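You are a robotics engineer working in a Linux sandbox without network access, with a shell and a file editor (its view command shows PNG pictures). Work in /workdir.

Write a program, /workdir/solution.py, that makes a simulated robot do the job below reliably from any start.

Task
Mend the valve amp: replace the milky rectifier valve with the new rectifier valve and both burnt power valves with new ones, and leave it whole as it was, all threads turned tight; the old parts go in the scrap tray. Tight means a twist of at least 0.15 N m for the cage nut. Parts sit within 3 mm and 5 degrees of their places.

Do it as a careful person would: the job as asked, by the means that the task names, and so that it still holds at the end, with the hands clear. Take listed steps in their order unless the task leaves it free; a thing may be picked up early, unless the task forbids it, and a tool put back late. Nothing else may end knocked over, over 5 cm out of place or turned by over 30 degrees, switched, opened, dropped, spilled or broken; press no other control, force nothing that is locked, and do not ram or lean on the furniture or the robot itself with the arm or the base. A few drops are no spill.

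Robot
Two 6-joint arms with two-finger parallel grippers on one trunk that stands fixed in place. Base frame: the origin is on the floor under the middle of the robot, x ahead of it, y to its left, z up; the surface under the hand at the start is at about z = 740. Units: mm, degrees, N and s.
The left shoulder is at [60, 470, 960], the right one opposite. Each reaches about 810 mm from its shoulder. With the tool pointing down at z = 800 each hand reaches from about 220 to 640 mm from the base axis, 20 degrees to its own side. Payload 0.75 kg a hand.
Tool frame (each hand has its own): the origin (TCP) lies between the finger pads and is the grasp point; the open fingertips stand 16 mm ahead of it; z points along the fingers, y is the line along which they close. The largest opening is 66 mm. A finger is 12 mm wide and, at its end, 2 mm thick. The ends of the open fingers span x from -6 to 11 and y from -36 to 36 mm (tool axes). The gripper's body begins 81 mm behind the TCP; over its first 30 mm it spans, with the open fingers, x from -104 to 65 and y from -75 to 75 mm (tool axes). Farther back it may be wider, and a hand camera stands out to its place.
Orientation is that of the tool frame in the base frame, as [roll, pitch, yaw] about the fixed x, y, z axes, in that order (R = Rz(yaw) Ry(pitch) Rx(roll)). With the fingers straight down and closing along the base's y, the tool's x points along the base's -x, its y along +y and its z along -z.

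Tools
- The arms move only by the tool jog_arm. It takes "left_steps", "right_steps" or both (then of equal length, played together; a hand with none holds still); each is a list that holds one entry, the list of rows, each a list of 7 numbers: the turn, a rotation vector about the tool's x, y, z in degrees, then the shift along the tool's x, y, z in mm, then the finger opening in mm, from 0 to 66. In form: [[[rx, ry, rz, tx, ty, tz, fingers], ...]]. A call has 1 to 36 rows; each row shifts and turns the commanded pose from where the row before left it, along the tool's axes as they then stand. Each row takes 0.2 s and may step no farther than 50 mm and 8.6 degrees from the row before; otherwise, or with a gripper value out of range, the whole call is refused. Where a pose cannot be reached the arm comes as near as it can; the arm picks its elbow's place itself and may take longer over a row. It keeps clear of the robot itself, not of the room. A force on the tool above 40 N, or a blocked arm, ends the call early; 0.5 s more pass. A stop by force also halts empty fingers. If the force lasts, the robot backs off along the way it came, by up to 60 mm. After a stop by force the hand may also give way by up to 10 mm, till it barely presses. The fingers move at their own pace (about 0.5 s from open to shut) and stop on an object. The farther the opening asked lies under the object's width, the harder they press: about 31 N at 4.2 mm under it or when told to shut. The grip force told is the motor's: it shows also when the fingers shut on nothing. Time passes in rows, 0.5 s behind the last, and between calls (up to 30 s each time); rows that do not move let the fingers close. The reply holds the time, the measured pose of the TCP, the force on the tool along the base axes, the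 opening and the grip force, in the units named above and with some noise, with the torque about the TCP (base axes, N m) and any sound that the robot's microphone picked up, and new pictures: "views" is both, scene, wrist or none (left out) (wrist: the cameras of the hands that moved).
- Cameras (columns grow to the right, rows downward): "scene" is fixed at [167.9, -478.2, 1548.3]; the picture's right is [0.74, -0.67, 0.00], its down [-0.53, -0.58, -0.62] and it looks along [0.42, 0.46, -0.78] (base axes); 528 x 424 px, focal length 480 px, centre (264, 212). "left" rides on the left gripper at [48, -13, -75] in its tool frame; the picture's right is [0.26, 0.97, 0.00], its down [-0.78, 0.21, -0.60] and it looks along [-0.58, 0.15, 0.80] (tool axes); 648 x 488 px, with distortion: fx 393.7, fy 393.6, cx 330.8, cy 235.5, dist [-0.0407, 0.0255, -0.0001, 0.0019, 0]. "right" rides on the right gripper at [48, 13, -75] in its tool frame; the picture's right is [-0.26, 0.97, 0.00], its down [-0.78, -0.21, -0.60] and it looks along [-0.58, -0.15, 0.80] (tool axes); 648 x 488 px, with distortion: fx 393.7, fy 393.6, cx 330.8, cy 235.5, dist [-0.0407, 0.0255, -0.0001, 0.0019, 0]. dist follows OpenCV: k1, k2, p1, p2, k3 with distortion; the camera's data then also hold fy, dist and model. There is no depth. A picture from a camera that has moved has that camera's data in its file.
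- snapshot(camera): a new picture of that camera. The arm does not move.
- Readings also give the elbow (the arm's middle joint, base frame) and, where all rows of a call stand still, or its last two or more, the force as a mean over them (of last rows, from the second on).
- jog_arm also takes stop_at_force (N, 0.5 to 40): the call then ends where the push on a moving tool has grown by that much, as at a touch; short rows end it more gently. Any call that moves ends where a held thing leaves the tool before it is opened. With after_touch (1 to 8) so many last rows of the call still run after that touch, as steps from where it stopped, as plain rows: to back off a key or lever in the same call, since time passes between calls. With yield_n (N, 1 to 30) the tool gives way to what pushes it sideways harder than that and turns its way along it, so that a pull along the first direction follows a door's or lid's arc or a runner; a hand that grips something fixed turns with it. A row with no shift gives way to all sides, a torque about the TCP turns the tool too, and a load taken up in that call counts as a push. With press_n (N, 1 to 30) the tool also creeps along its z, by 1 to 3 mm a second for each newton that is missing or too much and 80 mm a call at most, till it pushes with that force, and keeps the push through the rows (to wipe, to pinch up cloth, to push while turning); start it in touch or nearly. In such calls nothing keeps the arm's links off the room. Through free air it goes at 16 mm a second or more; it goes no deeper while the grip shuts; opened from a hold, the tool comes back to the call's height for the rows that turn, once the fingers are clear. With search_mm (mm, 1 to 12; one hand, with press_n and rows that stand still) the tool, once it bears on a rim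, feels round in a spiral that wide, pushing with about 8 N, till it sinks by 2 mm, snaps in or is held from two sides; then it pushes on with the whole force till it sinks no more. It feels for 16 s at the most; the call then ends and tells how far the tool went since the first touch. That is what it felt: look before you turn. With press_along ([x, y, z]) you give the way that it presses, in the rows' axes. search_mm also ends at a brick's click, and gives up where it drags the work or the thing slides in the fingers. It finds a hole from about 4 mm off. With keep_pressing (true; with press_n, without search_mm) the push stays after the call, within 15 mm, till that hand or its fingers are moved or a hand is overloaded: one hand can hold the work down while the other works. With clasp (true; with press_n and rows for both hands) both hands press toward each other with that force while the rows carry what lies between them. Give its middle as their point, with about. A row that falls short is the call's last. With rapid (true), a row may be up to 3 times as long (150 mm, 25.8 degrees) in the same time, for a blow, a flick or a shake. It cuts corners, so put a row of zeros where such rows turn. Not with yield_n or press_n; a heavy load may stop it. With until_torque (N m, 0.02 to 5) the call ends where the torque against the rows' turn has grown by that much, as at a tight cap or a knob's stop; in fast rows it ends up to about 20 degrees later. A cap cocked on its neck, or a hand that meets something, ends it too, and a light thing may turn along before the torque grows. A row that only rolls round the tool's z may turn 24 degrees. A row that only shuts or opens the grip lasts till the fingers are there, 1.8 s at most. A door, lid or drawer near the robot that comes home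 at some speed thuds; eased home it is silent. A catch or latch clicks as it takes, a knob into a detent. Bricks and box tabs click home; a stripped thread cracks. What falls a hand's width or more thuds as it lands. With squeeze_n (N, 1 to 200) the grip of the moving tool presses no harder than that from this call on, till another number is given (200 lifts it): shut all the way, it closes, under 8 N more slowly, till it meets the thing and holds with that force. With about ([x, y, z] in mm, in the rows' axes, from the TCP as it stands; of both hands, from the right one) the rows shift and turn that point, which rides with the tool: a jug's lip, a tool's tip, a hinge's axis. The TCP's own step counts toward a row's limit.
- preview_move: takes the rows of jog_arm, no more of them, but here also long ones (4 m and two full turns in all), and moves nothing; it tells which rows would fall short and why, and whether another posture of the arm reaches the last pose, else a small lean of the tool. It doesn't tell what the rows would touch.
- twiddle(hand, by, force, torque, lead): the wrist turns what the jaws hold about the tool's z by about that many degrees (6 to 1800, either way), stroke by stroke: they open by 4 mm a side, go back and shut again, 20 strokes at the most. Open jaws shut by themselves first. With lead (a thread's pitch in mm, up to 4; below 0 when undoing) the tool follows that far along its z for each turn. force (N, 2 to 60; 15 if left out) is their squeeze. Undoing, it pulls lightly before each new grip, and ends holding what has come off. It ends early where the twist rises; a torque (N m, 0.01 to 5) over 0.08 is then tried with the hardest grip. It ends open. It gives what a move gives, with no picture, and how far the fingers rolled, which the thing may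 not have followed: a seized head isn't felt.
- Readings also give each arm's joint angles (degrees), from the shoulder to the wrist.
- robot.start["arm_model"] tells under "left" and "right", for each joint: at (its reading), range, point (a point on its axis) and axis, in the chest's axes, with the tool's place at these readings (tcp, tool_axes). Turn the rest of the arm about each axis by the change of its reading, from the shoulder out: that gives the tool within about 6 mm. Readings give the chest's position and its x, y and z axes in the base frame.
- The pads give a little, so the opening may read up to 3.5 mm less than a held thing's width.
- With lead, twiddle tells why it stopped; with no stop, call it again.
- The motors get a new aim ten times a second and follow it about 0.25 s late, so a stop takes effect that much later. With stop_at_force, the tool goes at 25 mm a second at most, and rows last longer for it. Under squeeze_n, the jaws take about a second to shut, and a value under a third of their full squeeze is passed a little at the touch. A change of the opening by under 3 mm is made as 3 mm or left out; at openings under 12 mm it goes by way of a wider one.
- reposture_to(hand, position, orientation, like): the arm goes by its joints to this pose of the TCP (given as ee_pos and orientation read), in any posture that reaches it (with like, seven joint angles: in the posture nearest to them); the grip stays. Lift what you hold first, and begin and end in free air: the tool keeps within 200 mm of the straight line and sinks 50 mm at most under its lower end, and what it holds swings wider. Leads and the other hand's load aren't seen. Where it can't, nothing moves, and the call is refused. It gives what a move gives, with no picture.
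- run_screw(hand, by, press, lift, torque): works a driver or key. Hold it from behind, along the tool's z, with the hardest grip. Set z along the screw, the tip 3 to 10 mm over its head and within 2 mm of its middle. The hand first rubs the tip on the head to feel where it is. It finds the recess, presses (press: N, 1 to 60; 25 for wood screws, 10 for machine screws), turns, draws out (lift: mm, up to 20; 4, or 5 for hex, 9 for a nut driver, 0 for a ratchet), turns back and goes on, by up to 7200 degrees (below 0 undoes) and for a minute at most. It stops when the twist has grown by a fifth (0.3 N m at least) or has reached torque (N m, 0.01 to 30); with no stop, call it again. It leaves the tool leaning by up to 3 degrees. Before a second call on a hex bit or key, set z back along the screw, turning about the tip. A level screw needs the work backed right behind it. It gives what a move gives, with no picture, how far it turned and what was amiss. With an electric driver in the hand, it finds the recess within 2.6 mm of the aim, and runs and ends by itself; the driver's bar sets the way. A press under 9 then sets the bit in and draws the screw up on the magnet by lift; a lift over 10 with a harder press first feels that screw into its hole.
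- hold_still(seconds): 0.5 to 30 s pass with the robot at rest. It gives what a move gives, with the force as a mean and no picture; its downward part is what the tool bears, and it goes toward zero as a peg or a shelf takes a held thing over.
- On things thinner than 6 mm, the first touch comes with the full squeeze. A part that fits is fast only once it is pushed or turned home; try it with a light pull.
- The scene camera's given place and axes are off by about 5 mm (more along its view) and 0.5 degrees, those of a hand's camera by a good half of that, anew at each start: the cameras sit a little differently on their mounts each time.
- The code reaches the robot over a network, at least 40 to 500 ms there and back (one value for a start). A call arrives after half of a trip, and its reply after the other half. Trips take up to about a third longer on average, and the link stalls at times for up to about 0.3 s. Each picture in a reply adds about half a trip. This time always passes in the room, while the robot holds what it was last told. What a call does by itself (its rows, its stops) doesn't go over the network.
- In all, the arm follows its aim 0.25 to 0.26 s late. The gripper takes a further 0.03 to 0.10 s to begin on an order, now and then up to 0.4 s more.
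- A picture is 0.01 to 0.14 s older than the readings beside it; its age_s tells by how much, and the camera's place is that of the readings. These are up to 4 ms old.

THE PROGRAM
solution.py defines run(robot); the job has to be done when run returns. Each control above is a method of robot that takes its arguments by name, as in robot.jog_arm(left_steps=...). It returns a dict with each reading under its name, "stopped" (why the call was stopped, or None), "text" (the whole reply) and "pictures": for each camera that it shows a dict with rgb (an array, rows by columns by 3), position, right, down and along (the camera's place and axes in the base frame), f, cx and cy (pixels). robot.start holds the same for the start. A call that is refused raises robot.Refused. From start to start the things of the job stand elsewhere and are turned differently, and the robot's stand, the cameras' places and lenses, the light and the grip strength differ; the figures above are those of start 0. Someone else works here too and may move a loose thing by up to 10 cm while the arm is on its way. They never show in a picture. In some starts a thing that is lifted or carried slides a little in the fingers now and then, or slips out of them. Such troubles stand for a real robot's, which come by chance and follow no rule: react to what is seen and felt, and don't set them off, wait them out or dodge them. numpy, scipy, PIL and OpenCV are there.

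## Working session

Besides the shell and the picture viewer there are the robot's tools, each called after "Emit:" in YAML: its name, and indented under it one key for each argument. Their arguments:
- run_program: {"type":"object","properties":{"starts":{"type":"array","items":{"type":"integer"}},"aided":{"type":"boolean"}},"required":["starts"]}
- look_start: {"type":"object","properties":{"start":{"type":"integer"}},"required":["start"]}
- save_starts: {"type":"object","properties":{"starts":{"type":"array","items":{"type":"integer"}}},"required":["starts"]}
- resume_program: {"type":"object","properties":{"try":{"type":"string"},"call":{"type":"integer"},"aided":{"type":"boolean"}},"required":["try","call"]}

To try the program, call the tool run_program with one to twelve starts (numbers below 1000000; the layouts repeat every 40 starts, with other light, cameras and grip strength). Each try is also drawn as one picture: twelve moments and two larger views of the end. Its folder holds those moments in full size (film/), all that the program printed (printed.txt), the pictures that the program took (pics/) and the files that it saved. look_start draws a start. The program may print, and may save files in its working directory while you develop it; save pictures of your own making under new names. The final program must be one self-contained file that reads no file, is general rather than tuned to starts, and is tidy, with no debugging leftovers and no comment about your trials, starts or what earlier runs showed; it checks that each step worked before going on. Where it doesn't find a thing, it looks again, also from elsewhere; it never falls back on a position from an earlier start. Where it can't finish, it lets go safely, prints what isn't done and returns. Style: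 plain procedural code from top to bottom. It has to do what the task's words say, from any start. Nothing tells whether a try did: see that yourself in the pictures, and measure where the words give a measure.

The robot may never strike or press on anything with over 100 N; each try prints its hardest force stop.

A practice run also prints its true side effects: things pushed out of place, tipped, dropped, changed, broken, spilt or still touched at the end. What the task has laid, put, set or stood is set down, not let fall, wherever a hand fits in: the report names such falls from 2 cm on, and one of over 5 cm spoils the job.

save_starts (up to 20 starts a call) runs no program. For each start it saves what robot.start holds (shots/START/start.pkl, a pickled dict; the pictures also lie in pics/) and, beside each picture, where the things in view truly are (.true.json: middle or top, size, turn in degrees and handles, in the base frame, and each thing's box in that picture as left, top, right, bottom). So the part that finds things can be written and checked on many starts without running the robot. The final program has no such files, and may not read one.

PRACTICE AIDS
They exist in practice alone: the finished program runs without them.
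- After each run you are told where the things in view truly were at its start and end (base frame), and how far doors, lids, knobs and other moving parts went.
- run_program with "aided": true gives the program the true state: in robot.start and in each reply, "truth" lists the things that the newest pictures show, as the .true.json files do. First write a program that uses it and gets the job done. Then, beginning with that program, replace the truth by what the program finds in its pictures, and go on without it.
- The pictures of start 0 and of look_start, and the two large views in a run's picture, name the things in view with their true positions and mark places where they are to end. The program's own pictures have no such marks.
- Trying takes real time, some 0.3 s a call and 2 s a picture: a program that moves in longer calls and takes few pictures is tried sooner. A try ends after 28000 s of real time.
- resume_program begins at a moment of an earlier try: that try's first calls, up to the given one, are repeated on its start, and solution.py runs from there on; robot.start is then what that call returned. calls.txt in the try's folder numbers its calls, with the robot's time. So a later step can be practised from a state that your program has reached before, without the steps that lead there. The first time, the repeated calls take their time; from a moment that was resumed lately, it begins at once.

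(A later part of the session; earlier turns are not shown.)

```bash
cd /workdir && cat src/d_arm.py
```

```text
# ---------------------------------------------------------------- the arms: geometry, true poses, moves

UPPER_ARM, FOREARM, WRIST = np.hypot(300, 60), 300.0, 200.0
LIMITS = np.array([[-170, -100, 22, -170, 8, -170], [170, 68, 170, 170, 120, 170]])
FRICTION = np.array([0.15, 1.1, 0.3, 0.05, 0.15, 0.1])       # degrees by which a joint trails its aim
STIFFNESS = np.array([2.75, 4.5, 6.3, 1.0, 2.6, 1.0])        # N m for each degree
WARP_DOUBT = np.array([3.5] * 6 + [12, 12, 4] + [1.2] * 3 + [0.3] * 3)
PADS = (3.5, 0, 8)                                           # the point of the tool at which things are gripped


class Trouble(Exception):
    """A step didn't work."""


def forward(arm, joints):
    """The tool's pose as it is read at these six joint angles."""
    waist, shoulder, elbow, twist, pitch, roll = joints
    return (upright(60, 470 * arm["side"], 960, waist) @ turn(y=shoulder) @ place(60, 0, 300) @ turn(y=elbow)
            @ upright(0, 0, FOREARM, twist) @ turn(y=pitch) @ upright(0, 0, WRIST, roll))


def backward(arm, pose):
    """The joint angles at which the tool reads this pose."""
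    x, y, z = pose[:3, 3] - WRIST * pose[:3, 2] - (60, 470 * arm["side"], 960)
    span = min(norm((x, y, z)), UPPER_ARM + FOREARM - 1e-6)
    waist, slope = np.degrees([np.arctan2(y, x), np.arctan2(np.hypot(x, y), z)])
    upper, lower = (np.degrees(np.arccos((a * a + span * span - b * b) / (2 * a * span)))
                    for a, b in ((UPPER_ARM, FOREARM), (FOREARM, UPPER_ARM)))
    shoulder = slope - upper - np.degrees(np.arctan2(60, 300))
    wrist = inv(turn(z=waist) @ turn(y=slope + lower)) @ pose
    return np.array([waist, shoulder, slope + lower - shoulder,
                     *Rotation.from_matrix(wrist[:3, :3]).as_euler("ZYZ", degrees=True)])


def true_pose(arm, joints, warp=None):
    """Where the tool truly is. The warp holds six joint offsets, a shift of the arm and a local rest."""
    warp = arm["warp"] if warp is None else warp
    return shifted(place(*warp[6:9]) @ forward(arm, joints + warp[:6]), warp[9:])


def joints_for(arm, pose):
    warp = arm["warp"]
    return backward(arm, place(*-warp[6:9]) @ pose @ inv(shifted(np.eye(4), warp[9:]))) - warp[:6]


def ease(arm, *poses):
    """How many degrees the joints stay from their limits at these poses."""
    joints = np.array([joints_for(arm, pose) for pose in poses])
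    return min((joints - LIMITS[0]).min(), (LIMITS[1] - joints).min())


def slopes_by(function, values):
    here = function(values)
    return np.array([gap_between(here, function(values + 0.01 * axis)) / 0.01 for axis in np.eye(len(values))]).T


def new_arm(robot, name):
    arm = dict(robot=robot, name=name, side=1 if name == "left" else -1, grip=66.0, gap=None, load=None, heard="",
               hand=body(np.eye(4)), warp=np.zeros(15), doubt=np.diag(WARP_DOUBT ** 2), learned=None,
               lag=np.stack([np.zeros(6), FRICTION], 1), lag_doubt=np.zeros((6, 2, 2)))
    arm["lag_doubt"][:, 0, 0], arm["lag_doubt"][:, 1, 1] = 0.3, (0.3 * FRICTION) ** 2
    note(arm, robot.start)
    arm["aim"] = forward(arm, arm["joints"])
    arm["told_mount"] = inv(arm["aim"]) @ camera_pose(robot.start["pictures"][name])
    arm["camera"] = body(arm["told_mount"], parent=arm["hand"])
    return arm


def set_joints(arm, read_pose):
    arm["joints"] = backward(arm, read_pose)
    arm["hand"]["pose"], arm["hand"]["step"] = true_pose(arm, arm["joints"]), np.zeros(6)


def note(arm, reply):
    """Takes the arm's readings from a reply."""
    name = arm["name"]
    pose = place(*reply[name + "_ee_pos"])
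    pose[:3, :3] = Rotation.from_euler("xyz", reply[name + "_orientation"], degrees=True).as_matrix()
    set_joints(arm, pose)
    if arm["gap"] != reply[name + "_finger_gap"]:
        arm["gap"] = reply[name + "_finger_gap"]
        arm["hand"]["parts"] = hand_shape(arm["gap"])
    arm["force"] = np.array(reply.get(name + "_mean force", reply[name + "_wrist_force"]))
    arm["heard"] += str(reply.get("heard", ""))


def where(arm):
    return world_pose(arm["hand"])


def play(arm, steps, rest=2, **options):
    """Plays (aimed joint angles, finger opening) steps. Tells whether they ended at a torque that was asked for."""
    rows, aim = [], arm["aim"]
    for joints, grip in steps:
        goal = forward(arm, joints)
        step = gap_between(aim, goal)
        most = 23.0 if norm(step[:5]) < 1e-6 else 8.4
        for left in range(int(max(norm(step[:3]) / 48, norm(step[3:]) / most)) + 1, 0, -1):
            step = gap_between(aim, goal) / left
            aim = shifted(aim, step)
            rows.append(([*step[3:], *step[:3], grip], aim))
    rows += [([0, 0, 0, 0, 0, 0, rows[-1][0][6]], aim)] * rest
    for first in range(0, len(rows), 36):
        chunk = rows[first:first + 36]
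        order = {arm["name"] + "_steps": [[[float(value) for value in row] for row, _ in chunk]]}
        reply = arm["robot"].jog_arm(**order, views="none", **options)
        note(arm, reply)
        arm["aim"], arm["grip"] = chunk[-1][1], chunk[-1][0][6]
        if reply["stopped"] or "out of reach" in reply["text"]:
            arm["aim"] = forward(arm, arm["joints"])
            arm["lag_doubt"][:, 0, 0] += 0.3
            if "torque grew" in str(reply["stopped"]):
                return True
            raise Trouble(f"the {arm['name']} arm was stopped: {reply['stopped'] or 'out of reach'}")
    if arm["load"] is not None and arm["gap"] < 5:
        raise Trouble(f"the {arm['load']['name']} slipped out")
    return False


def aim_for(arm, joints, way=0.0):
    """What to aim at for the soft joints to end at these angles, each coming the given way."""
    return joints + arm["lag"][:, 0] + arm["lag"][:, 1] * way


def learn_lag(arm, aim, way, moved):
    """Updates each joint's sag and friction from how far it trails its aim after a free move."""
    for joint in np.flatnonzero(way):
        doubt, slope = arm["lag_doubt"][joint], np.array([1, way[joint]])
        doubt[0, 0] += 0.004 + 0.003 * min(abs(moved[joint]), 30)
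        gain = doubt @ slope / (slope @ doubt @ slope + 0.03)
        arm["lag"][joint] += gain * (aim[joint] - arm["joints"][joint] - slope @ arm["lag"][joint])
        doubt -= np.outer(gain, slope @ doubt)


def straight(arm, start, poses, pace):
    """The joint angles that take the true tool in straight lines through the poses, `pace` mm apart."""
    path = []
    for goal in poses:
        shift, spin = goal[:3, 3] - start[:3, 3], rotvec(inv(start) @ goal)
        count = int(max(norm(shift) / pace, norm(spin) / min(pace, 7.0))) + 1
        path += [joints_for(arm, place(*share * shift) @ start @ turn(*share * spin))
                 for share in np.arange(1, count + 1) / count]
        start = goal
    return path


def lead(arm, path):
    """The steps that lead the joints along a path, ahead of their friction, and the way each goes at last."""
    steps, before, way = [], arm["joints"], np.zeros(6)
    for joints in path:
        if (joints < LIMITS[0]).any() or (joints > LIMITS[1]).any():
            raise Trouble(f"the {arm['name']} arm can't reach its place")
        moves = np.abs(joints - before) > 0.04
        way, before = np.where(moves, np.sign(joints - before), way), np.where(moves, joints, before)
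        steps.append((aim_for(arm, joints, way), arm["grip"]))
    return steps, way


def follow(arm, path):
    """Follows a path, and leaves the joints resting in the middle of their friction. Tells whether the hand is free."""
    (steps, way), before = lead(arm, path), arm["joints"]
    play(arm, steps + steps[-1:] * 3 + [(aim_for(arm, path[-1]), arm["grip"])], rest=1)
    if norm(gap_between(true_pose(arm, path[-1]), where(arm))[:3]) > 25:
        raise Trouble(f"the {arm['name']} arm met something on its way")
    free = arm["force"][2] < 5.5 and norm(arm["force"]) < 14
    if free:
        learn_lag(arm, steps[-1][0], way, arm["joints"] - before)
    return free


def miss_of(arm, pose, point=PADS):
    """How far a point of the tool is off its place at this pose, in base axes."""
    return carry(where(arm), point) - carry(pose, point)


def move(arm, *poses, pace=20.0, within=np.inf, point=PADS):
    """Moves in straight lines, and corrects till a point of the tool is within so much of its goal
    (twice that in height) or the hand touches something."""
    for _ in range(6):
        free, poses = follow(arm, straight(arm, where(arm), poses, pace)), poses[-1:]
        askew = norm(gap_between(poses[0], where(arm))[3:])
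        if not free or max(norm(miss_of(arm, poses[0], point) * (1, 1, 0.5)), askew) < within:
            break


def set_grip(arm, opening):
    aim = aim_for(arm, arm["joints"])
    play(arm, [(aim, arm["grip"]), (aim, opening)])


def push(arm, poses, force, point=PADS):
    """Leads the tool along poses at which something holds it back, so that it bears on that with an upward force."""
    path = [joints_for(arm, pose) for pose in poses]
    slopes = slopes_by(lambda joints: true_pose(arm, joints) @ place(*point), path[0])[:3]
    give = np.degrees(slopes.T @ poses[0][2, :3] * force) / 1000 / STIFFNESS
    aims = [aim_for(arm, joints + give, np.clip((joints + give - before) / 0.2, -1, 1))
            for before, joints in zip([arm["joints"]] + path, path)]
    ramp = list(np.linspace(backward(arm, arm["aim"]), aims[0], 5)[1:])
    play(arm, [(aim, arm["grip"]) for aim in ramp + aims[1:]], rest=3)


def pull(arm, height, most):
    """Draws straight up, harder and harder. Tells whether the hand rose by this height under `most` newtons."""
    start, force, rise = where(arm), 3.0, 0.0
    while -arm["force"][2] < most and force < 2 * most + 10:
        force += 3
        push(arm, [up(start, rise)], force)
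        risen = where(arm)[2, 3] - start[2, 3]
        if risen > height:
            return True
        force, rise = force - min(max(risen - rise, 0), 3), max(risen, rise)
    return False


def lower(arm, pose, most=15.0):
    """Lowers the hand toward and past the pose at which it should touch down, till it does."""
    for depth in np.arange(0, most + 1, 3.0):
        goal = up(pose, -depth)
        play(arm, lead(arm, straight(arm, where(arm), [goal], 5.0))[0], rest=3)
        if where(arm)[2, 3] > goal[2, 3] + 2 and arm["force"][2] > 2.5:
            return
    raise Trouble(f"the {arm['name']} hand found nothing to set its load on")


def surface(parts):
    """Points spread over convex parts."""
    points = []
    for shape in parts:
        corners = shape["points"][::len(shape["points"]) // 17 * 2 + 1]
        one, two = np.triu_indices(len(corners), 1)
        points += [corners] + [corners[one] + share * (corners[two] - corners[one]) for share in (0.2, 0.4, 0.6, 0.8)]
    return np.concatenate(points)


def clearance(cell, arm, poses, gap=None, but=()):
    """For each pose, how far the hand and its load, or else the empty hand with this opening, would stay from
    the table and all else that is known, up to 30 mm."""
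    load = arm["load"] if gap is None else None
    points = surface(hand_shape(arm["gap"] if gap is None else gap))
    if load is not None:
        points = np.concatenate([points, carry(load["pose"], surface(load["parts"]))])
    points = np.stack([carry(pose, points) for pose in poses])
    distances = np.minimum(points[..., 2] - TABLE, 30.0)
    for thing in cell["things"]:
        if not among(thing, (arm["hand"], load, *but)):
            there = carry(inv(world_pose(thing)), points)
            for shape in filter(lambda shape: shape["solid"], thing["parts"]):
                near = ((there > shape["points"].min(0) - 30) & (there < shape["points"].max(0) + 30)).all(-1)
                planes = shape["planes"]
                distances[near] = np.minimum(distances[near], (there[near] @ planes[:, :3].T + planes[:, 3]).max(1))
    return distances.min(1)


def among(thing, things):
    return any(thing is other for other in things)


def travel(cell, arm, goal):
    """Goes to a pose by the lowest way that is clear: up, over by the joints, and down."""
    start, best = where(arm), (-np.inf, None)
    room = min(18.0, *clearance(cell, arm, [start, goal]) - 2)
    top, rises = max(start[2, 3], goal[2, 3]), (0, 30, 60, 100, 150, 210)
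    heights = [(top + one, top + two) for one in rises for two in rises]
    for one, two in [(start[2, 3], goal[2, 3])] + sorted(heights, key=lambda pair: (max(pair), -min(pair))):
        ends = up(start, one - start[2, 3]), up(goal, two - goal[2, 3])
        one, two = (joints_for(arm, pose).clip(*LIMITS) for pose in ends)
        over = list(np.linspace(one, two, int(np.abs((two - one) * (1.5, 1.5, 1.2, 1, 1, 1)).max() / 6) + 2))
        path = np.clip(straight(arm, start, ends[:1], 30) + over + straight(arm, ends[1], [goal], 30), *LIMITS)
        checks = [true_pose(arm, joints) for a, b in zip(path, path[1:]) for joints in (a, (a + b) / 2)]
        best = max(best, (clearance(cell, arm, checks).min(), path), key=lambda way: way[0])
        if best[0] > room:
            break
    if best[0] < min(room, 8.0):
        raise Trouble(f"the {arm['name']} arm finds no clear way")
    follow(arm, best[1])
```

```bash
cd /workdir && cat src/e_look.py
```

```text
# ---------------------------------------------------------------- looking: what is where, and where the hands truly are

def warp_slopes(arm):
    return slopes_by(lambda warp: true_pose(arm, arm["joints"], warp), arm["warp"])


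def facing(arm, target, way, tilt, distance):
    """The hand's pose at which its camera sees the target between the fingertips, from this far."""
    pose, eye = hand_pose(0, 0, 0, way, tilt), arm["told_mount"][:3, 3]
    sight = ((0, 0, 10) - eye) / norm((0, 0, 10) - eye)
    return place(*target - carry(pose, eye + distance * sight)) @ pose


def photograph(arm):
    """Takes a picture with a hand's camera and frees the hand for a fit by the doubt about its pose."""
    picture = arm["picture"] = arm["robot"].snapshot(camera=arm["name"])["pictures"][arm["name"]]
    away = 1e3 if arm["learned"] is None else norm(gap_between(arm["learned"], where(arm)) * (1, 1, 1, 3, 3, 3))
    keep = np.where(np.arange(15) < 9, 1, 0.9 * np.exp(-away / 150))
    arm["warp"] *= keep
    arm["doubt"] = np.outer(keep, keep) * arm["doubt"] + np.diag((1 - keep ** 2) * WARP_DOUBT ** 2)
    set_joints(arm, camera_pose(picture) @ inv(arm["told_mount"]))
    slopes = warp_slopes(arm)
    arm["hand"]["spread"] = 1.2 * np.sqrt(np.diag(slopes @ arm["doubt"] @ slopes.T))
    return picture


def learn_warp(arm):
    """Changes the warp so that it gives the hand's fitted pose."""
    seen = where(arm)
    for _ in range(3):
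        slopes = warp_slopes(arm)
        link = arm["doubt"] @ slopes.T
        arm["warp"] += link @ inv(slopes @ link) @ gap_between(true_pose(arm, arm["joints"]), seen)
    noise = 9 * arm["hand"]["doubt"] + np.diag([0.04] * 3 + [0.005] * 3)
    arm["doubt"] -= link @ inv(slopes @ link + noise) @ link.T
    arm["hand"]["pose"], arm["hand"]["step"], arm["learned"] = seen, np.zeros(6), seen


def fix(thing, keep=True):
    """Ends a thing's fit: it stays as fitted, or else as it was."""
    if keep:
        thing["pose"] = own_pose(thing)
    thing["step"], thing["spread"] = np.zeros(6), np.zeros(6)


def attach(thing, parent, held=False):
    pose = world_pose(thing)
    thing.update(pose=pose if parent is None else inv(world_pose(parent)) @ pose, parent=parent, held=held)


def root_of(thing):
    return thing if thing["parent"] is None else root_of(thing["parent"])


def matches(cell, thing, share=0.5):
    """Whether a thing, with what stands on it, fitted the last pictures."""
    return share_matched([other for other in cell["things"] if thing is other or thing is other["parent"]]) > share


def look(cell, arms, loose=()):
    """Fits the hands and the loose (thing, spread) pairs to new pictures of these hands' cameras.
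    Tells whether the hands and the first loose thing fit; a poor fit changes nothing."""
    roots = [cell["amp"], cell["left"]["hand"], cell["right"]["hand"]] + [root_of(thing) for thing, _ in loose]
    things = [thing for thing in cell["things"] if among(root_of(thing), roots)]
    views = [(photograph(arm), arm["camera"], things) for arm in arms]
    for thing, spread in loose:
        thing["spread"] = np.array(spread, float)

    def fits(share):
        return share_matched(things) > share and all(matches(cell, thing) for thing, _ in loose[:1])

    search(views)
    for unsure in (things, [thing for thing, _ in loose]):
        if unsure and not fits(0.62):
            for thing in unsure:
                thing["spread"] *= 2.5
            search(views)
    good = fits(0.5)
    for thing, _ in loose:
        fix(thing, good and matches(cell, thing))
    for arm in arms:
        if good:
            learn_warp(arm)
        fix(arm["hand"], False)
    return good


def calibrate_camera(arm):
    """Finds how the camera truly sits, from the fingers in its pictures at several openings."""
    robot, name = arm["robot"], arm["name"]
    shots = [(robot.start["pictures"][name], robot.start[name + "_finger_gap"])]
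    for opening in (20, 42, 66):
        set_grip(arm, opening)
        shots.append((robot.snapshot(camera=name)["pictures"][name], arm["gap"]))
    arm["told_mount"] = inv(forward(arm, arm["joints"])) @ camera_pose(shots[-1][0])
    camera = body(arm["told_mount"], spread=[2.6] * 3 + [0.3] * 3)
    fingers = [body(np.eye(4), hand_shape(gap, (-1, 0, -2))) for _, gap in shots]
    search([(picture, camera, [pair]) for (picture, _), pair in zip(shots, fingers)], 8)
    arm["camera"]["pose"] = own_pose(camera)
    return share_matched(fingers) > 0.65


def find_amp(cell, arm):
    """Seeks the amp with a hand's camera. Gives the hand's pose in the amp's axes, and the amp's pose."""
    for y, way in ((0, 30), (-90, 25), (90, 30), (0, 45)):
        travel(cell, arm, facing(arm, (520, y, TABLE + 40), -way * arm["side"], 8, 450))
        if not calibrate_camera(arm):
            continue
        picture = photograph(arm)
        amp = body(np.eye(4), amp_shape())
        cage = body(place(z=DECK), cage_shape(), amp)
        arm["hand"]["spread"] = np.array([6, 6, 6, 3, 3, 1.0])
        stances = [turn(z=yaw) for yaw in range(-30, 31, 4)]
        hunt([(picture, arm["camera"], [arm["hand"], amp, cage])], amp, stances, (520, 0, TABLE), 170, 10)
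        hand = inv(own_pose(amp)) @ where(arm)
        fix(arm["hand"], False)
        if amp["seen"] > 100 and min(share_matched([amp]), share_matched([cage])) > 0.5 and share_matched([amp, cage]) > 0.65:
            return hand, own_pose(amp)
    raise Trouble("the amp wasn't found")


def bearing(arm, point):
    """The compass direction from an arm's shoulder to a point."""
    return np.degrees(np.arctan2(point[1] - 470 * arm["side"], point[0] - 60))


def other_arm(cell, arm):
    return cell["right" if arm is cell["left"] else "left"]


def park(cell, arm):
    pose = hand_pose(320, 300 * arm["side"], 1020, -30 * arm["side"], 10)
    if norm(miss_of(arm, pose)) > 40:
        travel(cell, arm, pose)


def peer(cell, arm, target, distance, aside=0):
    """Brings a hand's camera to see a point from this far. Tells whether it can."""
    for tilt in (0, 15, -15, 30):
        pose = facing(arm, target, bearing(arm, target) + aside, tilt, distance)
        if ease(arm, pose) > 3 and clearance(cell, arm, [pose])[0] > 20:
            travel(cell, arm, pose)
            return True
    return False


def corners_of(thing):
    return np.concatenate([shape["points"] for shape in thing["parts"] if shape["solid"]])


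def middle_of(thing):
    return (corners_of(thing).min(0) + corners_of(thing).max(0)) / 2


def all_but(cell, thing):
    """All that is known, but for the hands, a thing and what stands on it."""
    roots = thing, cell["left"]["hand"], cell["right"]["hand"]
    return [other for other in cell["things"] if not among(root_of(other), roots)]


def survey_view(cell, arm, thing):
    """A new view in which to hunt for a thing; whatever else is known can only hide it there."""
    look(cell, [arm])
    group = [other for other in cell["things"] if root_of(other) is thing]
    others = [body(world_pose(other), [dict(shape, looks=(None, None)) for shape in other["parts"]])
              for other in cell["things"] if not among(other, group)]
    camera = body(world_pose(arm["camera"]), spread=(1.5, 1.5, 1.5, 0, 0, 0))
    if "kind" in thing:
        mask(arm["picture"], camera, others)
    return arm["picture"], camera, group + others


def settle(cell, thing):
    """Notes that a loose thing is in its seat, or rests flat on what is under it, if it was seen nearly so."""
    pose, middle, seat = thing["pose"], middle_of(thing), thing["seat"]
    if seat and norm((pose - world_pose(seat))[:2, 3]) < 8 and lean(pose) < 10:
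        return attach(thing, seat["parent"])
    floor = floor_map(all_but(cell, thing))
    for tilt in thing["tilts"]:
        stance = turn(z=heading(pose)) @ turn(y=tilt) @ place(*-middle)
        flat = place(*resting(floor, thing, stance, carry(pose, [middle]))[0]) @ stance
        if norm(gap_between(flat, pose)) < 13:
            thing["pose"] = flat


def lose(cell, thing):
    """Notes that a thing has to be found, somewhere around where it was."""
    pose = world_pose(thing)
    thing.update(pose=upright(*pose[:2, 3], TABLE, heading(pose)), parent=None, held=False)
    cell["lost"] = thing


def seek(cell, views, thing, centre, reach, pitch):
    """Hunts for a thing in its seat and in all the ways that it can rest around a point. Tells whether it may be there."""
    stances = [turn(z=heading(cell["amp"]["pose"]) + yaw) @ turn(y=tilt) @ place(*-middle_of(thing))
               for tilt in thing["tilts"] for yaw in ([0] if thing["round"] and tilt % 180 == 0 else thing["yaws"])]
    guesses = [world_pose(each) for each in (thing, thing["seat"]) if each]
    hunt(views, thing, stances, centre, reach, pitch, floor_map(all_but(cell, thing)), guesses)
    fix(thing)
    return matches(cell, thing, 0.4)


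def confirm(cell, arm, thing):
    """Takes a closer look at where a lost thing is thought to be. Tells whether it is there."""
    target, size = carry(thing["pose"], middle_of(thing)), np.ptp(corners_of(thing), axis=0).max()
    if not any(peer(cell, arm, target, size + distance) for distance in (150, 230)):
        return False
    seek(cell, [survey_view(cell, arm, thing)], thing, target, 15, 3)
    return look(cell, [arm], [(thing, doubt_about(thing))])


def find(cell, thing):
    """Seeks a thing ever farther around where it was, with one hand's camera and then the other's."""
    lose(cell, thing)
    last, views = thing["pose"], []
    for arm in thing["arm"], other_arm(cell, thing["arm"]):
        park(cell, other_arm(cell, arm))
        for x, y, aside in ((0, 0, 0), (0, 0, -50), (0, 0, 50), (-150, 0, 0), (0, 150, 0), (0, -150, 0),
                            (-150, 150, 0), (-150, -150, 0), (120, 0, 0)):
            target, thing["pose"] = carry(last, (0, 0, 30)) + (x, y, 0), last
            if peer(cell, arm, target, 380, aside):
                views = [survey_view(cell, arm, thing)] + views[:2]
                if seek(cell, views, thing, target, 140, 5) and confirm(cell, arm, thing):
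                    cell["lost"] = None
                    return settle(cell, thing)
    raise Trouble(f"the {thing['name']} wasn't found")


def sight(cell, arm, thing):
    """Looks at a thing from nearby; it has to be about where it was."""
    root = root_of(thing)
    loose = [(root, doubt_about(root))] * (root is not cell["amp"]) + [(thing, IN_PLACE)] * (root is not thing)
    seen = look(cell, [arm], loose)
    if not (seen and matches(cell, thing)):
        lose(cell, thing if seen else loose[0][0])
        raise Trouble(f"the {thing['name']} isn't where it was")
```

```bash
cd /workdir && cat src/f_job.py
```

```text
# ---------------------------------------------------------------- handling things

SPOTS = ((-130, -60), (-230, 0), (-150, 60), (-150, 160), (-170, -160), (-230, 120), (-230, -120))     # before the amp


def grip_at(height, way, tilt, back=0.0):
    """A hand's pose, in a thing's axes, that has the pads on its upright axis or so far back from it."""
    return hand_pose(0, 0, height, way, tilt) @ inv(place(*PADS) @ place(z=back))


def width_at(thing, grip):
    return thing["widths"][int(abs(grip[1, 1]) > 0.7)]


def opening_for(thing, grip):
    return min(width_at(thing, grip) + (10 if thing["parent"] is None and doubt_about(thing) is FALLEN else 16), 66)


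def choose_grip(cell, arms, thing, pose, grips, goals, ample, enough=1):
    """Of these grips on a thing at this pose, the first that leaves the joints and the hand ample room, here and at
    its goals, or else the roomiest. A loose round thing may be spun for that. Gives (arm, spin, grip) or None."""
    def room(choice):
        arm, spin, grip = choice
        hand = pose @ turn(z=spin) @ grip
        if hand[2, 2] > -0.5 or abs(hand[2, 1]) > 0.5:
            return 0
        poses = [hand @ place(z=-70), hand @ place(z=-35), hand, up(hand, 35), *[goal @ grip for goal in goals]]
        least, but = ease(arm, *poses), [thing, other_arm(cell, arm)["hand"]]
        for gap, checked in ((opening_for(thing, grip), poses), (66, poses[:1])):
            least = min(least, 2 * clearance(cell, arm, checked, gap, but).min()) if least > 0 else least
        return min(least, ample)

    spins = sorted(range(-165, 181, 15), key=abs) if thing["round"] and thing["parent"] is not thing["seat"]["parent"] else [0]
    best = max([(arm, spin, grip) for arm in arms for grip in grips for spin in spins], key=room)
    return best if room(best) >= enough else None


def approach(cell, arm, thing, grip):
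    """Brings the open fingers around a thing, by sight."""
    park(cell, other_arm(cell, arm))
    travel(cell, arm, world_pose(thing) @ grip @ place(z=-70))
    sight(cell, arm, thing)
    if clearance(cell, arm, [world_pose(thing) @ grip @ place(z=-35)], but=[thing])[0] < 5:
        set_grip(arm, opening_for(thing, grip))
    move(arm, world_pose(thing) @ grip @ place(z=-35), within=3)
    sight(cell, arm, thing)
    set_grip(arm, opening_for(thing, grip))
    move(arm, world_pose(thing) @ grip, pace=10, within=1.6)


def lift(arm, thing, grip, height, most):
    """Shuts the fingers on a thing and draws it up. Tells whether it rose by this height under `most` newtons."""
    set_grip(arm, 0)
    if abs(arm["gap"] + 1.6 - width_at(thing, grip)) > 2.6:
        raise Trouble(f"the fingers missed the {thing['name']}")
    in_hand = inv(where(arm)) @ world_pose(thing)
    in_hand[1, 3] -= carry(in_hand @ grip, PADS)[1]
    if not pull(arm, height, most):
        return False
    thing.update(pose=in_hand, parent=arm["hand"], held=True)
    arm["load"] = thing
    arm["lag_doubt"][:, 0, 0] += 0.1
    move(arm, up(where(arm), 34 - height), pace=10)
    return True


def pick(cell, thing):
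    """Has a hand lift a thing, by one of its usual grips or else in any way. Gives that hand."""
    arms = thing["arm"], other_arm(cell, thing["arm"])
    for arm in arms:
        if arm["load"] is thing:
            return arm
    usual = choose_grip(cell, arms[:1], thing, world_pose(thing), thing["grips"], thing["goals"], 13)
    choice = usual or choose_grip(cell, arms, thing, world_pose(thing), thing["other_grips"], (), 4)
    if choice is None:
        raise Trouble(f"the {thing['name']} can't be reached")
    arm, spin, grip = choice
    thing["pose"], thing["well_held"] = thing["pose"] @ turn(z=spin), usual is not None
    approach(cell, arm, thing, grip)
    if not lift(arm, thing, grip, 14, thing["pull"]):
        raise Trouble(f"the {thing['name']} is held fast")
    return arm


def take(cell, thing):
    """Takes a thing up by one of its usual grips; if it lies badly for those, it is first moved and turned."""
    for _ in range(4):
        arm = pick(cell, thing)
        if thing["well_held"]:
            return
        put_down(cell, arm)
    raise Trouble(f"the {thing['name']} can't be turned the right way")


def let_go(arm, parent, slack):
    """Opens the fingers by so much; the load stays on its new parent."""
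    if arm["load"] is not None:
        attach(arm["load"], parent)
    arm["load"] = None
    arm["lag_doubt"][:, 0, 0] += 0.1
    set_grip(arm, min(arm["gap"] + slack, 66))


def release(arm, parent=None):
    """Lets go and backs away."""
    let_go(arm, parent, 16)
    ends = [up(where(arm) @ place(z=-back), rise) for back, rise in ((45, 25), (0, 50), (45, 0), (0, 0))]
    move(arm, max(ends, key=lambda end: ease(arm, end) > 0), pace=12)
    set_grip(arm, 66)


def put_down(cell, arm):
    """Sets the load on a free spot of the table: the right way up, and within reach of its best grips, if the hand can."""
    thing = arm["load"]

    def on_table(hand):
        return up(hand, TABLE - carry(hand @ thing["pose"], corners_of(thing))[:, 2].min())

    def awry(tilt):
        hand = on_table(hand_pose(0, 0, 0, 0, tilt))
        if min(carry(hand, shape["points"])[:, 2].min() for shape in arm["hand"]["parts"][:4]) < TABLE + 7:
            return np.inf
        return min(abs(lean(hand @ thing["pose"]) - abs(rest)) + 15 * rank for rank, rest in enumerate(thing["tilts"]))

    def goal(spot, way):
        return on_table(cell["amp"]["pose"] @ hand_pose(*spot, 0, way, tilt))

    def best_place():
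        for grips, goals in (thing["grips"], thing["goals"]), (thing["other_grips"][:2], ()), (thing["other_grips"], ()):
            for each in free:
                if choose_grip(cell, [thing["arm"]], thing, goal(*each) @ thing["pose"], grips, goals, 4, 4):
                    return each
        return free[0]

    look(cell, [arm], [(thing, IN_HAND)])
    tilt = min(range(-80, 81), key=awry)
    spots = sorted(SPOTS, key=lambda spot: norm(np.subtract(spot, thing["spot"])))
    free = [(spot, way) for spot in spots for way in sorted(range(-150, 181, 30), key=lambda way: abs(way - 90))
            if ease(arm, goal(spot, way), up(goal(spot, way), 60)) > 6 and clearance(cell, arm, [up(goal(spot, way), 13)])[0] > 11]
    if not free:
        raise Trouble(f"there is no room for the {thing['name']}")
    spot, way = best_place()
    travel(cell, arm, up(goal(spot, way), 40))
    look(cell, [arm], [(thing, IN_HAND)])
    move(arm, up(goal(spot, way), 12), within=4)
    lower(arm, goal(spot, way))
    release(arm)
    settle(cell, thing)
    sight(cell, arm, thing)
    settle(cell, thing)


def mate(cell, arms, home, depth):
    """Lines the first arm's load up over its home on the amp, by sight, and feels it onto what guides it there.
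    `depth` is how far above its home it first touches. Gives the hand's pose that has it home."""
    arm, thing = arms[0], arms[0]["load"]

    def goal(height, x=0.0, y=0.0):
        return place(x, y, height) @ cell["amp"]["pose"] @ home @ inv(thing["pose"])

    seen = False
    for height in (depth + 14, depth + 5, depth + 5, depth + 5, depth + 5):
        move(arm, goal(height), pace=10, within=3.0 if height > depth + 5 else 1.0, point=thing["pose"][:3, 3])
        if look(cell, arms, [(thing, IN_HAND)]):
            seen = True
            if height == depth + 5 and norm(miss_of(arm, goal(height), thing["pose"][:3, 3])[:2]) < 1.2:
                break
    if not seen:
        raise Trouble(f"the {thing['name']} can't be seen in the fingers")
    for radius in (0, 0, 1.5, 2.5, 3.5):
        angles = np.radians(np.arange(0, 541, 30)) if radius else ()
        ring = [goal(depth - 2, radius * np.cos(a), radius * np.sin(a)) for a in angles]
        push(arm, [goal(depth - 2), *ring, goal(depth - 2)], -3, thing["pose"][:3, 3])
        if miss_of(arm, goal(depth), thing["pose"][:3, 3])[2] < -2.5:
            return goal(0)
    raise Trouble(f"the {thing['name']} didn't go on")


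def check_home(cell, arms, thing, home, spread):
    """Looks whether a thing that was let go sits at its home on the amp."""
    thing["pose"] = home.copy()
    seen = look(cell, arms, [(thing, spread)])
    x, y, z = (thing["pose"] - home)[:3, 3]
    if not (seen and np.hypot(x, y) < 3 and -4 < z < 2 and lean(thing["pose"]) < 3.5):
        lose(cell, thing)
        raise Trouble(f"the {thing['name']} isn't down in its place")


# ---------------------------------------------------------------- the steps of the job

NUT_GRIP = hand_pose(0, 0, 13.5, 90, 15) @ place(-2, 0, -10)
NUT_HOME, CAGE_HOME = place(0, STUD, DECK + 3), place(z=DECK)
THREAD = 6.0                      # how high the nut rises on the stud before it comes free, at 1 mm a turn


def loose_thing(name, arm, pose, parts, parent=None, round=False, tilts=(0,), yaws=range(-90, 90, 8), **more):
    """A thing that an arm looks after. It rests at these yaws and tilts, the right one first; with a parent, it is in its seat.
    One that is handled also has: its widths along x and y, its usual grips, the goals that those must reach,
    other grips, the pull that it may take, and the spot where it is best put down."""
    seat = None if parent is None else body(pose, parent=parent)
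    return body(pose, parts, parent, name=name, arm=arm, seat=seat, round=round, tilts=tilts, yaws=yaws, **more)


def valve_thing(name, arm, pose, parent, kind, grips, goals=()):
    others = [grip_at(kind["height"] - depth, 0, side * tilt)
              for depth in (32, 20) for tilt in (90, 70, 110, 50, 130, 30) for side in (1, -1)]
    return loose_thing(name, arm, pose, valve_shape(kind, name == "new valve"), parent, True, (93, -93, 0), kind=kind,
                       widths=[2 * kind["glass"]] * 2, grips=[grip_at(kind["height"] - 26, *grip) for grip in grips],
                       goals=goals, other_grips=others, pull=32, spot=SPOTS[2])


def list_things(cell, amp):
    """Notes the things of the job; the tray and the holder are as yet only guessed, to the amp's left and right."""
    left, right = cell["left"], cell["right"]
    tray = loose_thing("scrap tray", left, amp["pose"] @ place(0, 300), tray_shape(), yaws=range(-45, 45, 5))
    holder = loose_thing("valve holder", right, amp["pose"] @ place(-20, -250), holder_shape())
    cage = loose_thing("cage", right, CAGE_HOME, cage_shape(), amp, False, (0, 90, -90), widths=(15, 60),
                       grips=[grip_at(114, 90, tilt) for tilt in (40, 44, 48)],
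                       goals=[amp["pose"] @ up(CAGE_HOME, height) for height in (0, 115)],
                       other_grips=[grip_at(114, way, tilt) for tilt in (0, 20, -20, 40, -40) for way in (90, -90)]
                       + [grip_at(111, way, side * tilt) for tilt in (50, 60, 70, 78) for side in (1, -1) for way in (0, 180)], pull=15, spot=SPOTS[1])
    nut = loose_thing("nut", right, NUT_HOME, nut_shape(), amp, True, (0, 90, -90, 180), range(-90, 90, 20), widths=(24, 24),
                      grips=[NUT_GRIP], goals=(), pull=15, spot=SPOTS[0],
                      other_grips=[grip_at(12 if tilt <= 90 else 8, 0, side * tilt, 2.5)
                                   for tilt in (48, 138, 25, 65, 115, 160, 0, 90, 180) for side in (1, -1)])
    old, new = [], []
    for y, x, kind in zip(SOCKETS, SLOTS, KINDS):
        home = place(0, y, SEATED)
        way = bearing(left, carry(amp["pose"], home[:3, 3])) - heading(amp["pose"])
        old.append(valve_thing("old valve", left, home @ turn(z=way), amp, kind, [(0, tilt) for tilt in range(42, 55, 2)]))
        new.append(valve_thing("new valve", right, place(x, 0, 4), holder, kind,
                               [(way, tilt) for way in (66, 24, 45) for tilt in (30, 24, 36, 18, 12, 48, 54)],
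                               [amp["pose"] @ up(home, height) for height in (0, 60)]))
    cell.update(amp=amp, tray=tray, holder=holder, cage=cage, nut=nut, old=old, new=new)
    cell["things"] += [amp, tray, holder, cage, nut, *old, *new]


def survey(cell):
    """Finds the amp with both hands, then the scrap tray and the holder of new valves."""
    arms = cell["left"], cell["right"]
    if "amp" not in cell:
        hands, (one, two) = zip(*[find_amp(cell, arm) for arm in arms])
        amp = body(shifted(one, gap_between(one, two) / 2), amp_shape(), name="amp")
        for arm, hand in zip(arms, hands):
            arm["hand"]["pose"] = amp["pose"] @ hand
            learn_warp(arm)
        list_things(cell, amp)
    find(cell, cell["tray"])
    find(cell, cell["holder"])


def twirl(arm, nut, way, rounds, torque):
    """Turns the nut by rounds of three strokes of the wrist, an eighth of a turn each; way 1 tightens.
    The hand ends open. Tells whether the nut resisted with this torque."""
    pose = world_pose(nut["parent"]) @ place(0, STUD, nut["pose"][2, 3]) @ NUT_GRIP
    move(arm, pose, within=1.5)
    aim, half = aim_for(arm, joints_for(arm, pose)), np.eye(6)[5] * 30 * way
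    regrip = [(aim - half, 33), (aim - half, 33), (aim - half, 0)]
    stroke = [(aim + half, 0), (aim + half, 0), (aim + half, 33)]
    for _ in range(rounds):
        play(arm, regrip, rest=0)
        if abs(arm["gap"] + 1.6 - nut["widths"][0]) > 5:
            raise Trouble("the fingers missed the nut")
        if play(arm, (stroke + regrip) * 2 + stroke, rest=0, until_torque=torque):
            set_grip(arm, 33)
            return True
        nut["pose"][2, 3] = np.clip(nut["pose"][2, 3] - way * 3 / 8, NUT_HOME[2, 3], NUT_HOME[2, 3] + THREAD)
    play(arm, [(aim, 33)])
    return False


def take_nut_off(cell):
    right, nut = cell["right"], cell["nut"]
    if nut["parent"] is cell["amp"]:
        approach(cell, right, nut, NUT_GRIP)
        for count in range(12):
            twirl(right, nut, -1, 3, 1.5)
            if count >= 5 and lift(right, nut, NUT_GRIP, 5, 7):
                break
            set_grip(right, 33)
        else:
            raise Trouble("the nut doesn't come off")
    set_nut_aside(cell, DECK + 1.5)


def set_nut_aside(cell, level):
    """Moves the nut to the table if it is in a hand, or has fallen onto something above this level."""
    nut = cell["nut"]
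    if nut["held"] or carry(world_pose(nut), corners_of(nut))[:, 2].min() > TABLE + level:
        put_down(cell, pick(cell, nut))


def take_cage_off(cell):
    amp, cage = cell["amp"], cell["cage"]
    arm = pick(cell, cage)
    for height in (45, 110):
        over = amp["pose"] @ up(CAGE_HOME, height)
        x, y, z = (over - world_pose(cage))[:3, 3]
        if np.hypot(x, y) < 20 and z > 0:
            move(arm, over @ inv(cage["pose"]), pace=10, within=4)
    put_down(cell, arm)


def scrap_valve(cell, number):
    left, tray, valve = cell["left"], cell["tray"], cell["old"][number]
    take(cell, valve)

    def lay():
        pose = hand_pose(0, 0, 0, 180, -40)
        middle, base = carry(pose @ valve["pose"], [middle_of(valve), (0, 0, 12)])
        return tray["pose"] @ place(-middle[0], 38 * (1 - number) - middle[1], 4 + valve["kind"]["base"] - base[2]) @ pose

    travel(cell, left, up(lay(), 70))
    if not look(cell, [left], [(tray, ON_TABLE), (valve, IN_HAND)]):
        lose(cell, tray)
        raise Trouble("the scrap tray isn't where it was")
    move(left, up(lay(), 40), up(lay(), 14), pace=15, within=3)
    lower(left, lay())
    let_go(left, None, 9)
    move(left, up(where(left), 60), pace=15)
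    set_grip(left, 66)
    move(left, up(where(left), 50))
    if not look(cell, [left], [(valve, (8, 8, 4, 8, 8, 0)), (tray, ON_TABLE)]):
        find(cell, valve)
    if np.abs(carry(inv(tray["pose"]) @ world_pose(valve), middle_of(valve))).max() > 65:
        raise Trouble("an old valve isn't in the scrap tray")


def fit_valve(cell, number):
    left, right, amp, valve = cell["left"], cell["right"], cell["amp"], cell["new"][number]
    home = place(0, SOCKETS[number], SEATED)
    take(cell, valve)
    travel(cell, right, amp["pose"] @ up(home, 40) @ inv(valve["pose"]))
    travel(cell, left, facing(left, carry(amp["pose"] @ home, (0, 0, 25)), -50, 15, 280))
    goal = mate(cell, [right, left], home, 12)
    right["heard"] = ""
    for force in range(6, 43, 4):
        push(right, [goal], -force)
        if "snap" in right["heard"] or right["force"][2] > 30:
            break
    release(right, amp)
    check_home(cell, [right, left], valve, home, (1, 1, 3, 2, 2, 0))


def put_cage_on(cell):
    left, right, amp, cage = cell["left"], cell["right"], cell["amp"], cell["cage"]
    take(cell, cage)
    travel(cell, right, amp["pose"] @ up(CAGE_HOME, 112) @ inv(cage["pose"]))
    travel(cell, left, facing(left, carry(amp["pose"], (0, 50, 110)), -35, 15, 330))
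    for height in (105, 60):
        look(cell, [right, left], [(cage, IN_HAND)])
        move(right, amp["pose"] @ up(CAGE_HOME, height) @ inv(cage["pose"]), pace=10, within=2.5)
    lower(right, mate(cell, [right, left], CAGE_HOME, 14))
    release(right, amp)
    check_home(cell, [right, left], cage, CAGE_HOME, (2, 2, 3, 2, 2, 1))


def put_nut_on(cell):
    right, amp, nut = cell["right"], cell["amp"], cell["nut"]
    take(cell, nut)
    travel(cell, right, amp["pose"] @ up(NUT_HOME, 40) @ inv(nut["pose"]))
    push(right, [up(mate(cell, [right], NUT_HOME, 12.5), THREAD - 1)], -3)
    release(right, amp)
    check_home(cell, [right], nut, up(NUT_HOME, THREAD), (1.5, 1.5, 2, 1, 1, 0))


def tighten_nut(cell):
    """Runs the nut down till it is seen to be down and resists more twist than the job asks for, three times over."""
    right, nut = cell["right"], cell["nut"]
    if nut["parent"] is not cell["amp"]:
        put_nut_on(cell)
    approach(cell, right, nut, NUT_GRIP)
    for _ in range(10):
        firm = all(twirl(right, nut, 1, rounds, 0.2) for rounds in (3, 1, 1))
        nut["pose"] = place(0, STUD, nut["pose"][2, 3])
        look(cell, [right], [(nut, (0, 0, 1.5, 0, 0, 0))])
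        if firm and nut["pose"][2, 3] < NUT_HOME[2, 3] + 1.8:
            return release(right)
    raise Trouble("the nut doesn't come tight")


STEPS = [("find the amp, the scrap tray and the new valves", survey),
         ("take the cage nut off", take_nut_off),
         ("take the cage off", take_cage_off),
         ("clear the amp's top", set_nut_aside, 8),
         ("scrap the milky rectifier valve", scrap_valve, 0),
         ("scrap the first burnt power valve", scrap_valve, 1),
         ("scrap the second burnt power valve", scrap_valve, 2),
         ("fit the new rectifier valve", fit_valve, 0),
         ("fit the first new power valve", fit_valve, 1),
         ("fit the second new power valve", fit_valve, 2),
         ("put the cage back", put_cage_on),
         ("put the cage nut back", put_nut_on),
         ("turn the cage nut tight", tighten_nut)]
```

```bash
cd /workdir && cat src/g_run.py; cat dev/hook.py
```

```text
# ---------------------------------------------------------------- the job as a whole

def recover(cell):
    """After trouble: frees the hands from the work, and finds what is lost."""
    for arm in cell["left"], cell["right"]:
        note(arm, arm["robot"].hold_still(seconds=0.5))
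        load = arm["load"]
        if load is not None and arm["gap"] > 5:
            pull(arm, 20, 12)
        elif arm["gap"] < 60 or where(arm)[2, 3] < TABLE + 220:
            if load is not None:
                lose(cell, load)
            release(arm)
    if cell["lost"] is not None:
        find(cell, cell["lost"])


def attempt(robot, cell, step, *arguments):
    """Does a step, beginning it anew after trouble. Tells whether it worked."""
    for count in range(7):
        try:
            if count:
                recover(cell)
            step(cell, *arguments)
            return True
        except (Trouble, robot.Refused) as trouble:
            print(f"Trouble: {trouble}.")
    return False


def withdraw(cell, arm):
    """Sets down what a hand still holds, and takes the hand away from the work."""
    cell["lost"] = None
    if arm["load"] is not None:
        put_down(cell, arm)
    park(cell, arm)


def run(robot):
    left, right = new_arm(robot, "left"), new_arm(robot, "right")
    cell = dict(left=left, right=right, lost=None, things=[left["hand"], right["hand"], body(np.eye(4), stand_shape())])
    for number, (_, *step) in enumerate(STEPS):
        if not attempt(robot, cell, *step):
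            print("Not done:", "; ".join(text for text, *_ in STEPS[number:]) + ".")
            break
    else:
        print("The amp is mended.")
    for arm in sorted((left, right), key=lambda arm: arm["load"] is not None):
        attempt(robot, cell, withdraw, arm)
"""dev harness: logs calls, saves overlays of all fits, checkpoints"""
import sys, pickle, time, os, glob, cv2, numpy as np
import main as m, viz
np.set_printoptions(precision=1,suppress=True,linewidth=220)
S=dict(calls=0,looks=0,robot=None,t=0,views=None,obs=[],base=0)
_tr=open('trace.txt','a')
def tr(*a): print(f"[{S['calls']} {S['t']:.0f}s]",*a,file=_tr,flush=True)
def say(*a): print(f"[{S['calls']}]",*a); tr(*a)
class Robot:
    def __init__(s,r): s._r=r; s.start=r.start; s.Refused=r.Refused; S['robot']=s
    def __reduce__(s): return (get_robot,())
    def __getattr__(s,n):
        f=getattr(s._r,n)
        def call(**k):
            r=f(**k); S['calls']+=1; S['t']=r.get('t',S['t']); S['reply']=r
            if r.get('truth'): S['truth']=r['truth']
            if n!='snapshot':
                h=k.get('hand') or ('left' if 'left_steps' in k else 'right')
                rows=k.get(h+'_steps',[[]])[0]
                extra={a:b for a,b in r.items() if not a.startswith(('left_','right_','chest','left joints','right joints')) and a not in('stopped','text','t','pictures','truth')}
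                tr(S.get('why') if n=='jog_arm' else n,h[0],len(rows),{a:b for a,b in k.items() if 'steps' not in a and a not in ('views','hand')} or '',np.array(r[h+'_ee_pos']),'F',np.array(r.get(h+'_mean force',r[h+'_wrist_force'])),'Tz',r[h+'_wrist_torque'][2],'gap',r[h+'_finger_gap'],r['stopped'] or '',extra or '')
            return r
        return call
def get_robot(): return S['robot']
_refine=m.refine
def refine(views,*a,**k):
    S['views']=views; return _refine(views,*a,**k)
m.refine=refine
def name_of(cell,t):
    for k,v in cell.items():
        if v is t and k!='lost': return k
        if isinstance(v,list) and k!='things':
            for i,w in enumerate(v):
                if w is t: return f'{k}{i}'
    return '?'
def save_views(tag):
    key=(S['calls'],tuple(np.round(m.world_pose(t)[:3,3],2).tobytes() for t in S['views'][0][2]))
    if key==S.get('saved'): return
    S['saved']=key
    for i,v in enumerate(S['views']):
        cv2.imwrite(f"fit_{S['calls']:03d}_{i}.jpg",viz.draw(v,text=f"{S['calls']} {tag}"),[1,92])
_fix=m.fix
def fix(*a,**k):
    if sys._getframe(1).f_code.co_name=='find_amp': save_views('find_amp')
    if S.get('pending'): save_views(S['pending']); S['pending']=None
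    return _fix(*a,**k)
m.fix=fix
_look=m.look
def look(cell,arms,loose=(),*a,**k):
    t=time.time(); before=[m.where(x) for x in arms]; lb=[x['pose'] for x,_ in loose]
    caller=sys._getframe(1).f_code.co_name
    S['pending']=caller; S['raw']=''
    ok=_look(cell,arms,loose,*a,**k)
    tr('LOOK',caller,'ok' if ok else 'FAILED',f"amp {cell['amp']['match']:.2f}/{cell['amp']['seen']}",*[f"{x['name'][0]}{m.gap_between(b,m.where(x))}" for x,b in zip(arms,before)],
       *[f"{name_of(cell,x)} {x['match']:.2f}/{x['seen']} d{m.gap_between(b,x['pose'])}" for (x,_),b in zip(loose,lb)],f'{time.time()-t:.1f}s')
    S['pending']=None
    if caller=='tighten_nut': truth('cage nut')
    if not ok: print(f"[{S['calls']}] look failed in",caller)
    S['obs'].append(dict(call=S['calls'],caller=caller,ok=ok,amp=cell['amp']['pose'],seen=cell['amp']['seen']*cell['amp']['match'],
        arms={x['name']:dict(joints=x['joints'],pose=m.where(x),gap=x['gap'],mount=x['camera']['pose'],doubt=x['hand']['doubt'].copy()) for x in arms},
        hands={n:(m.where(cell[n]),cell[n]['gap']) for n in('left','right')},
        things={name_of(cell,x):m.world_pose(x) for x in S['views'][0][2]}))
    pickle.dump(S['obs'],open('obs.pkl','wb'))
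    return ok
m.look=look
def checkpoint(cell,name):
    for a in 'left','right': cell[a].pop('picture',None)
    pickle.dump(({k:v for k,v in cell.items() if k!='stop'},S['calls']),open(f'ck_{name}.pkl','wb')); tr('checkpoint',name)
def restore(run,name):
    old,S['calls']=pickle.load(open(f'/workdir/runs/{run}/ck_{name}.pkl','rb'))
    L,R=old['left'],old['right']
    cell=dict(left=L,right=R,lost=None,things=[L['hand'],R['hand'],m.body(np.eye(4),m.stand_shape())])
    amp=old['amp']; amp['parts']=m.amp_shape(); m.list_things(cell,amp)
    for a in L,R: a['hand']['parts']=m.hand_shape(a['gap'])
    pairs=[(old[k],cell[k]) for k in('tray','holder','cage','nut')]+list(zip(old['new'],cell['new']))+[p for p in zip(old['old'],cell['old']) if 'seat' in p[0]]
    conv=lambda t: next((n for o,n in pairs if o is t),t)
    for o,n in pairs: n.update(pose=o['pose'],parent=conv(o['parent']),held=o['held'],well_held=o.get('well_held',True))
    for a in L,R: a['load']=conv(a['load'])
    cell['lost']=conv(old.get('lost'))
    return cell
def go_on(robot,cell,first,last=99,recover=False):
    if recover:
        try: m.recover(cell)
        except m.Trouble as e: say('Trouble in first recover',e)
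    for text,*step in m.STEPS[first:last]:
        if not m.attempt(robot,cell,*step): say('Not done',text); return False
    return True
def rel(cell,pose): return m.gap_between(cell['amp']['pose'],pose)
def snap(robot,cam): return robot.snapshot(camera=cam)
def truth(*words):
    for t in S.get('truth',[]):
        if any(w in t['name'] for w in words): tr('  truth',t['name'],t.get('centre',t.get('top')),t.get('yaw'),t.get('tilt'))

_play=m.play
S['plays']=[]
def play(arm,steps,*a,**k):
    S['why']=stack()
    res=_play(arm,steps,*a,**k)
    S['plays'].append(dict(call=S['calls'],name=arm['name'],aim=m.backward(arm,arm['aim']),steps=steps[-3:],joints=arm['joints'],force=arm['force'],lag=arm['lag'].copy(),warp=arm['warp'].copy(),caller=S['why']))
    pickle.dump(S['plays'],open('plays.pkl','wb'))
    return res
def stack():
    f=sys._getframe(2); n=[]
    while f and f.f_code.co_filename.endswith('main.py'): n.append(f.f_code.co_name); f=f.f_back
    return '<'.join([x for x in n if x!='follow'][:2])
m.play=play

_cal=m.calibrate_camera
def calibrate_camera(arm):
    ok=_cal(arm); tr('CAL',arm['name'],ok,m.gap_between(arm['told_mount'],arm['camera']['pose']),[round(v[2][0]['match'],2) for v in S['views']]); return ok
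m.calibrate_camera=calibrate_camera
_home=m.check_home
def check_home(cell,arms,thing,home,spread):
    _home(cell,arms,thing,home,spread); tr('HOME',name_of(cell,thing),m.gap_between(home,thing['pose']))
m.check_home=check_home
def told(t):
    P=m.world_pose(t); return f"{m.carry(P,m.middle_of(t))} {m.heading(P):.0f}/{m.lean(P):.0f}"
_hunt=m.hunt
def hunt(views,thing,*a,**k):
    t=time.time(); _hunt(views,thing,*a,**k)
    tr('HUNT',thing.get('name'),told(thing),f"{thing['match']:.2f}/{thing['seen']} {len(views)} views {time.time()-t:.0f}s")
    if 'name' in thing:
        for i,v in enumerate(views): cv2.imwrite(f"hunt_{S['calls']:03d}_{i}.jpg",viz.draw(v,text=f"{S['calls']} hunt"),[1,92])
m.hunt=hunt
_settle=m.settle
def settle(cell,thing):
    b=told(thing); _settle(cell,thing); tr('SETTLE',name_of(cell,thing),b,'->',told(thing),'seated'*(thing['parent'] is not None))
    if thing['name'][:5] not in('scrap','valve'): truth({'nut':'cage nut','cage':'valve cage','new valve':'new','old valve':'burnt' if thing.get('kind') is m.POWER else 'milky'}[thing['name']])
m.settle=settle
_ap=m.approach
def approach(cell,arm,t,g):
    tr('APPROACH',arm['name'],name_of(cell,t),f"grip {m.heading(g):.0f}/{180-m.lean(g):.0f}",told(t)); return _ap(cell,arm,t,g)
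m.approach=approach

_twirl=m.twirl
def twirl(arm,nut,*a):
    r=_twirl(arm,nut,*a); tr('TWIRL',a,r,f"z {nut['pose'][2,3]-57:.1f}"); return r
m.twirl=twirl

_attempt=m.attempt
def attempt(robot,cell,step,*a):
    ok=_attempt(robot,cell,step,*a)
    for k,s in enumerate(m.STEPS):
        if s[1] is step and tuple(s[2:])==a and ok: checkpoint(cell,f's{k}')
    return ok
m.attempt=attempt
_recover=m.recover
def recover(cell):
    S['trouble']=S.get('trouble',0)+1
    checkpoint(cell,f"t{S['calls']}")
    r=S['robot'].snapshot(camera='scene'); tr('RECOVER'); truth('valve','cage','tray')
    return _recover(cell)
m.recover=recover
m.print=say

# ---- injected drops: S['drop']=mm of carrying after which the fingers let the load fall
_play2=m.play
def play2(arm,steps,*a,**k):
    if S.get('drop') is not None and arm['load'] is not None:
        p=m.forward(arm,m.backward(arm,arm['aim']))[:3,3]
        for i,(j,g) in enumerate(steps):
            q=m.forward(arm,j)[:3,3]; S['drop']-=np.linalg.norm(q-p); p=q
            if S['drop']<0:
                S['drop']=None; o=arm['gap']+7; n=len(steps)-1
                tr('INJECT DROP',arm['load']['name'],q)
                steps=steps[:i]+[(steps[i][0],o),(steps[min(i+1,n)][0],o)]+[(steps[min(i+1,n)][0],o)]*2+[(steps[min(i+1,n)][0],0)]*4
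                break
    return _play2(arm,steps,*a,**k)
def stack():
    f=sys._getframe(3); n=[]
    while f and f.f_code.co_filename.endswith('main.py'): n.append(f.f_code.co_name); f=f.f_back
    return '<'.join([x for x in n if x!='follow'][:2])
m.play=play2
```

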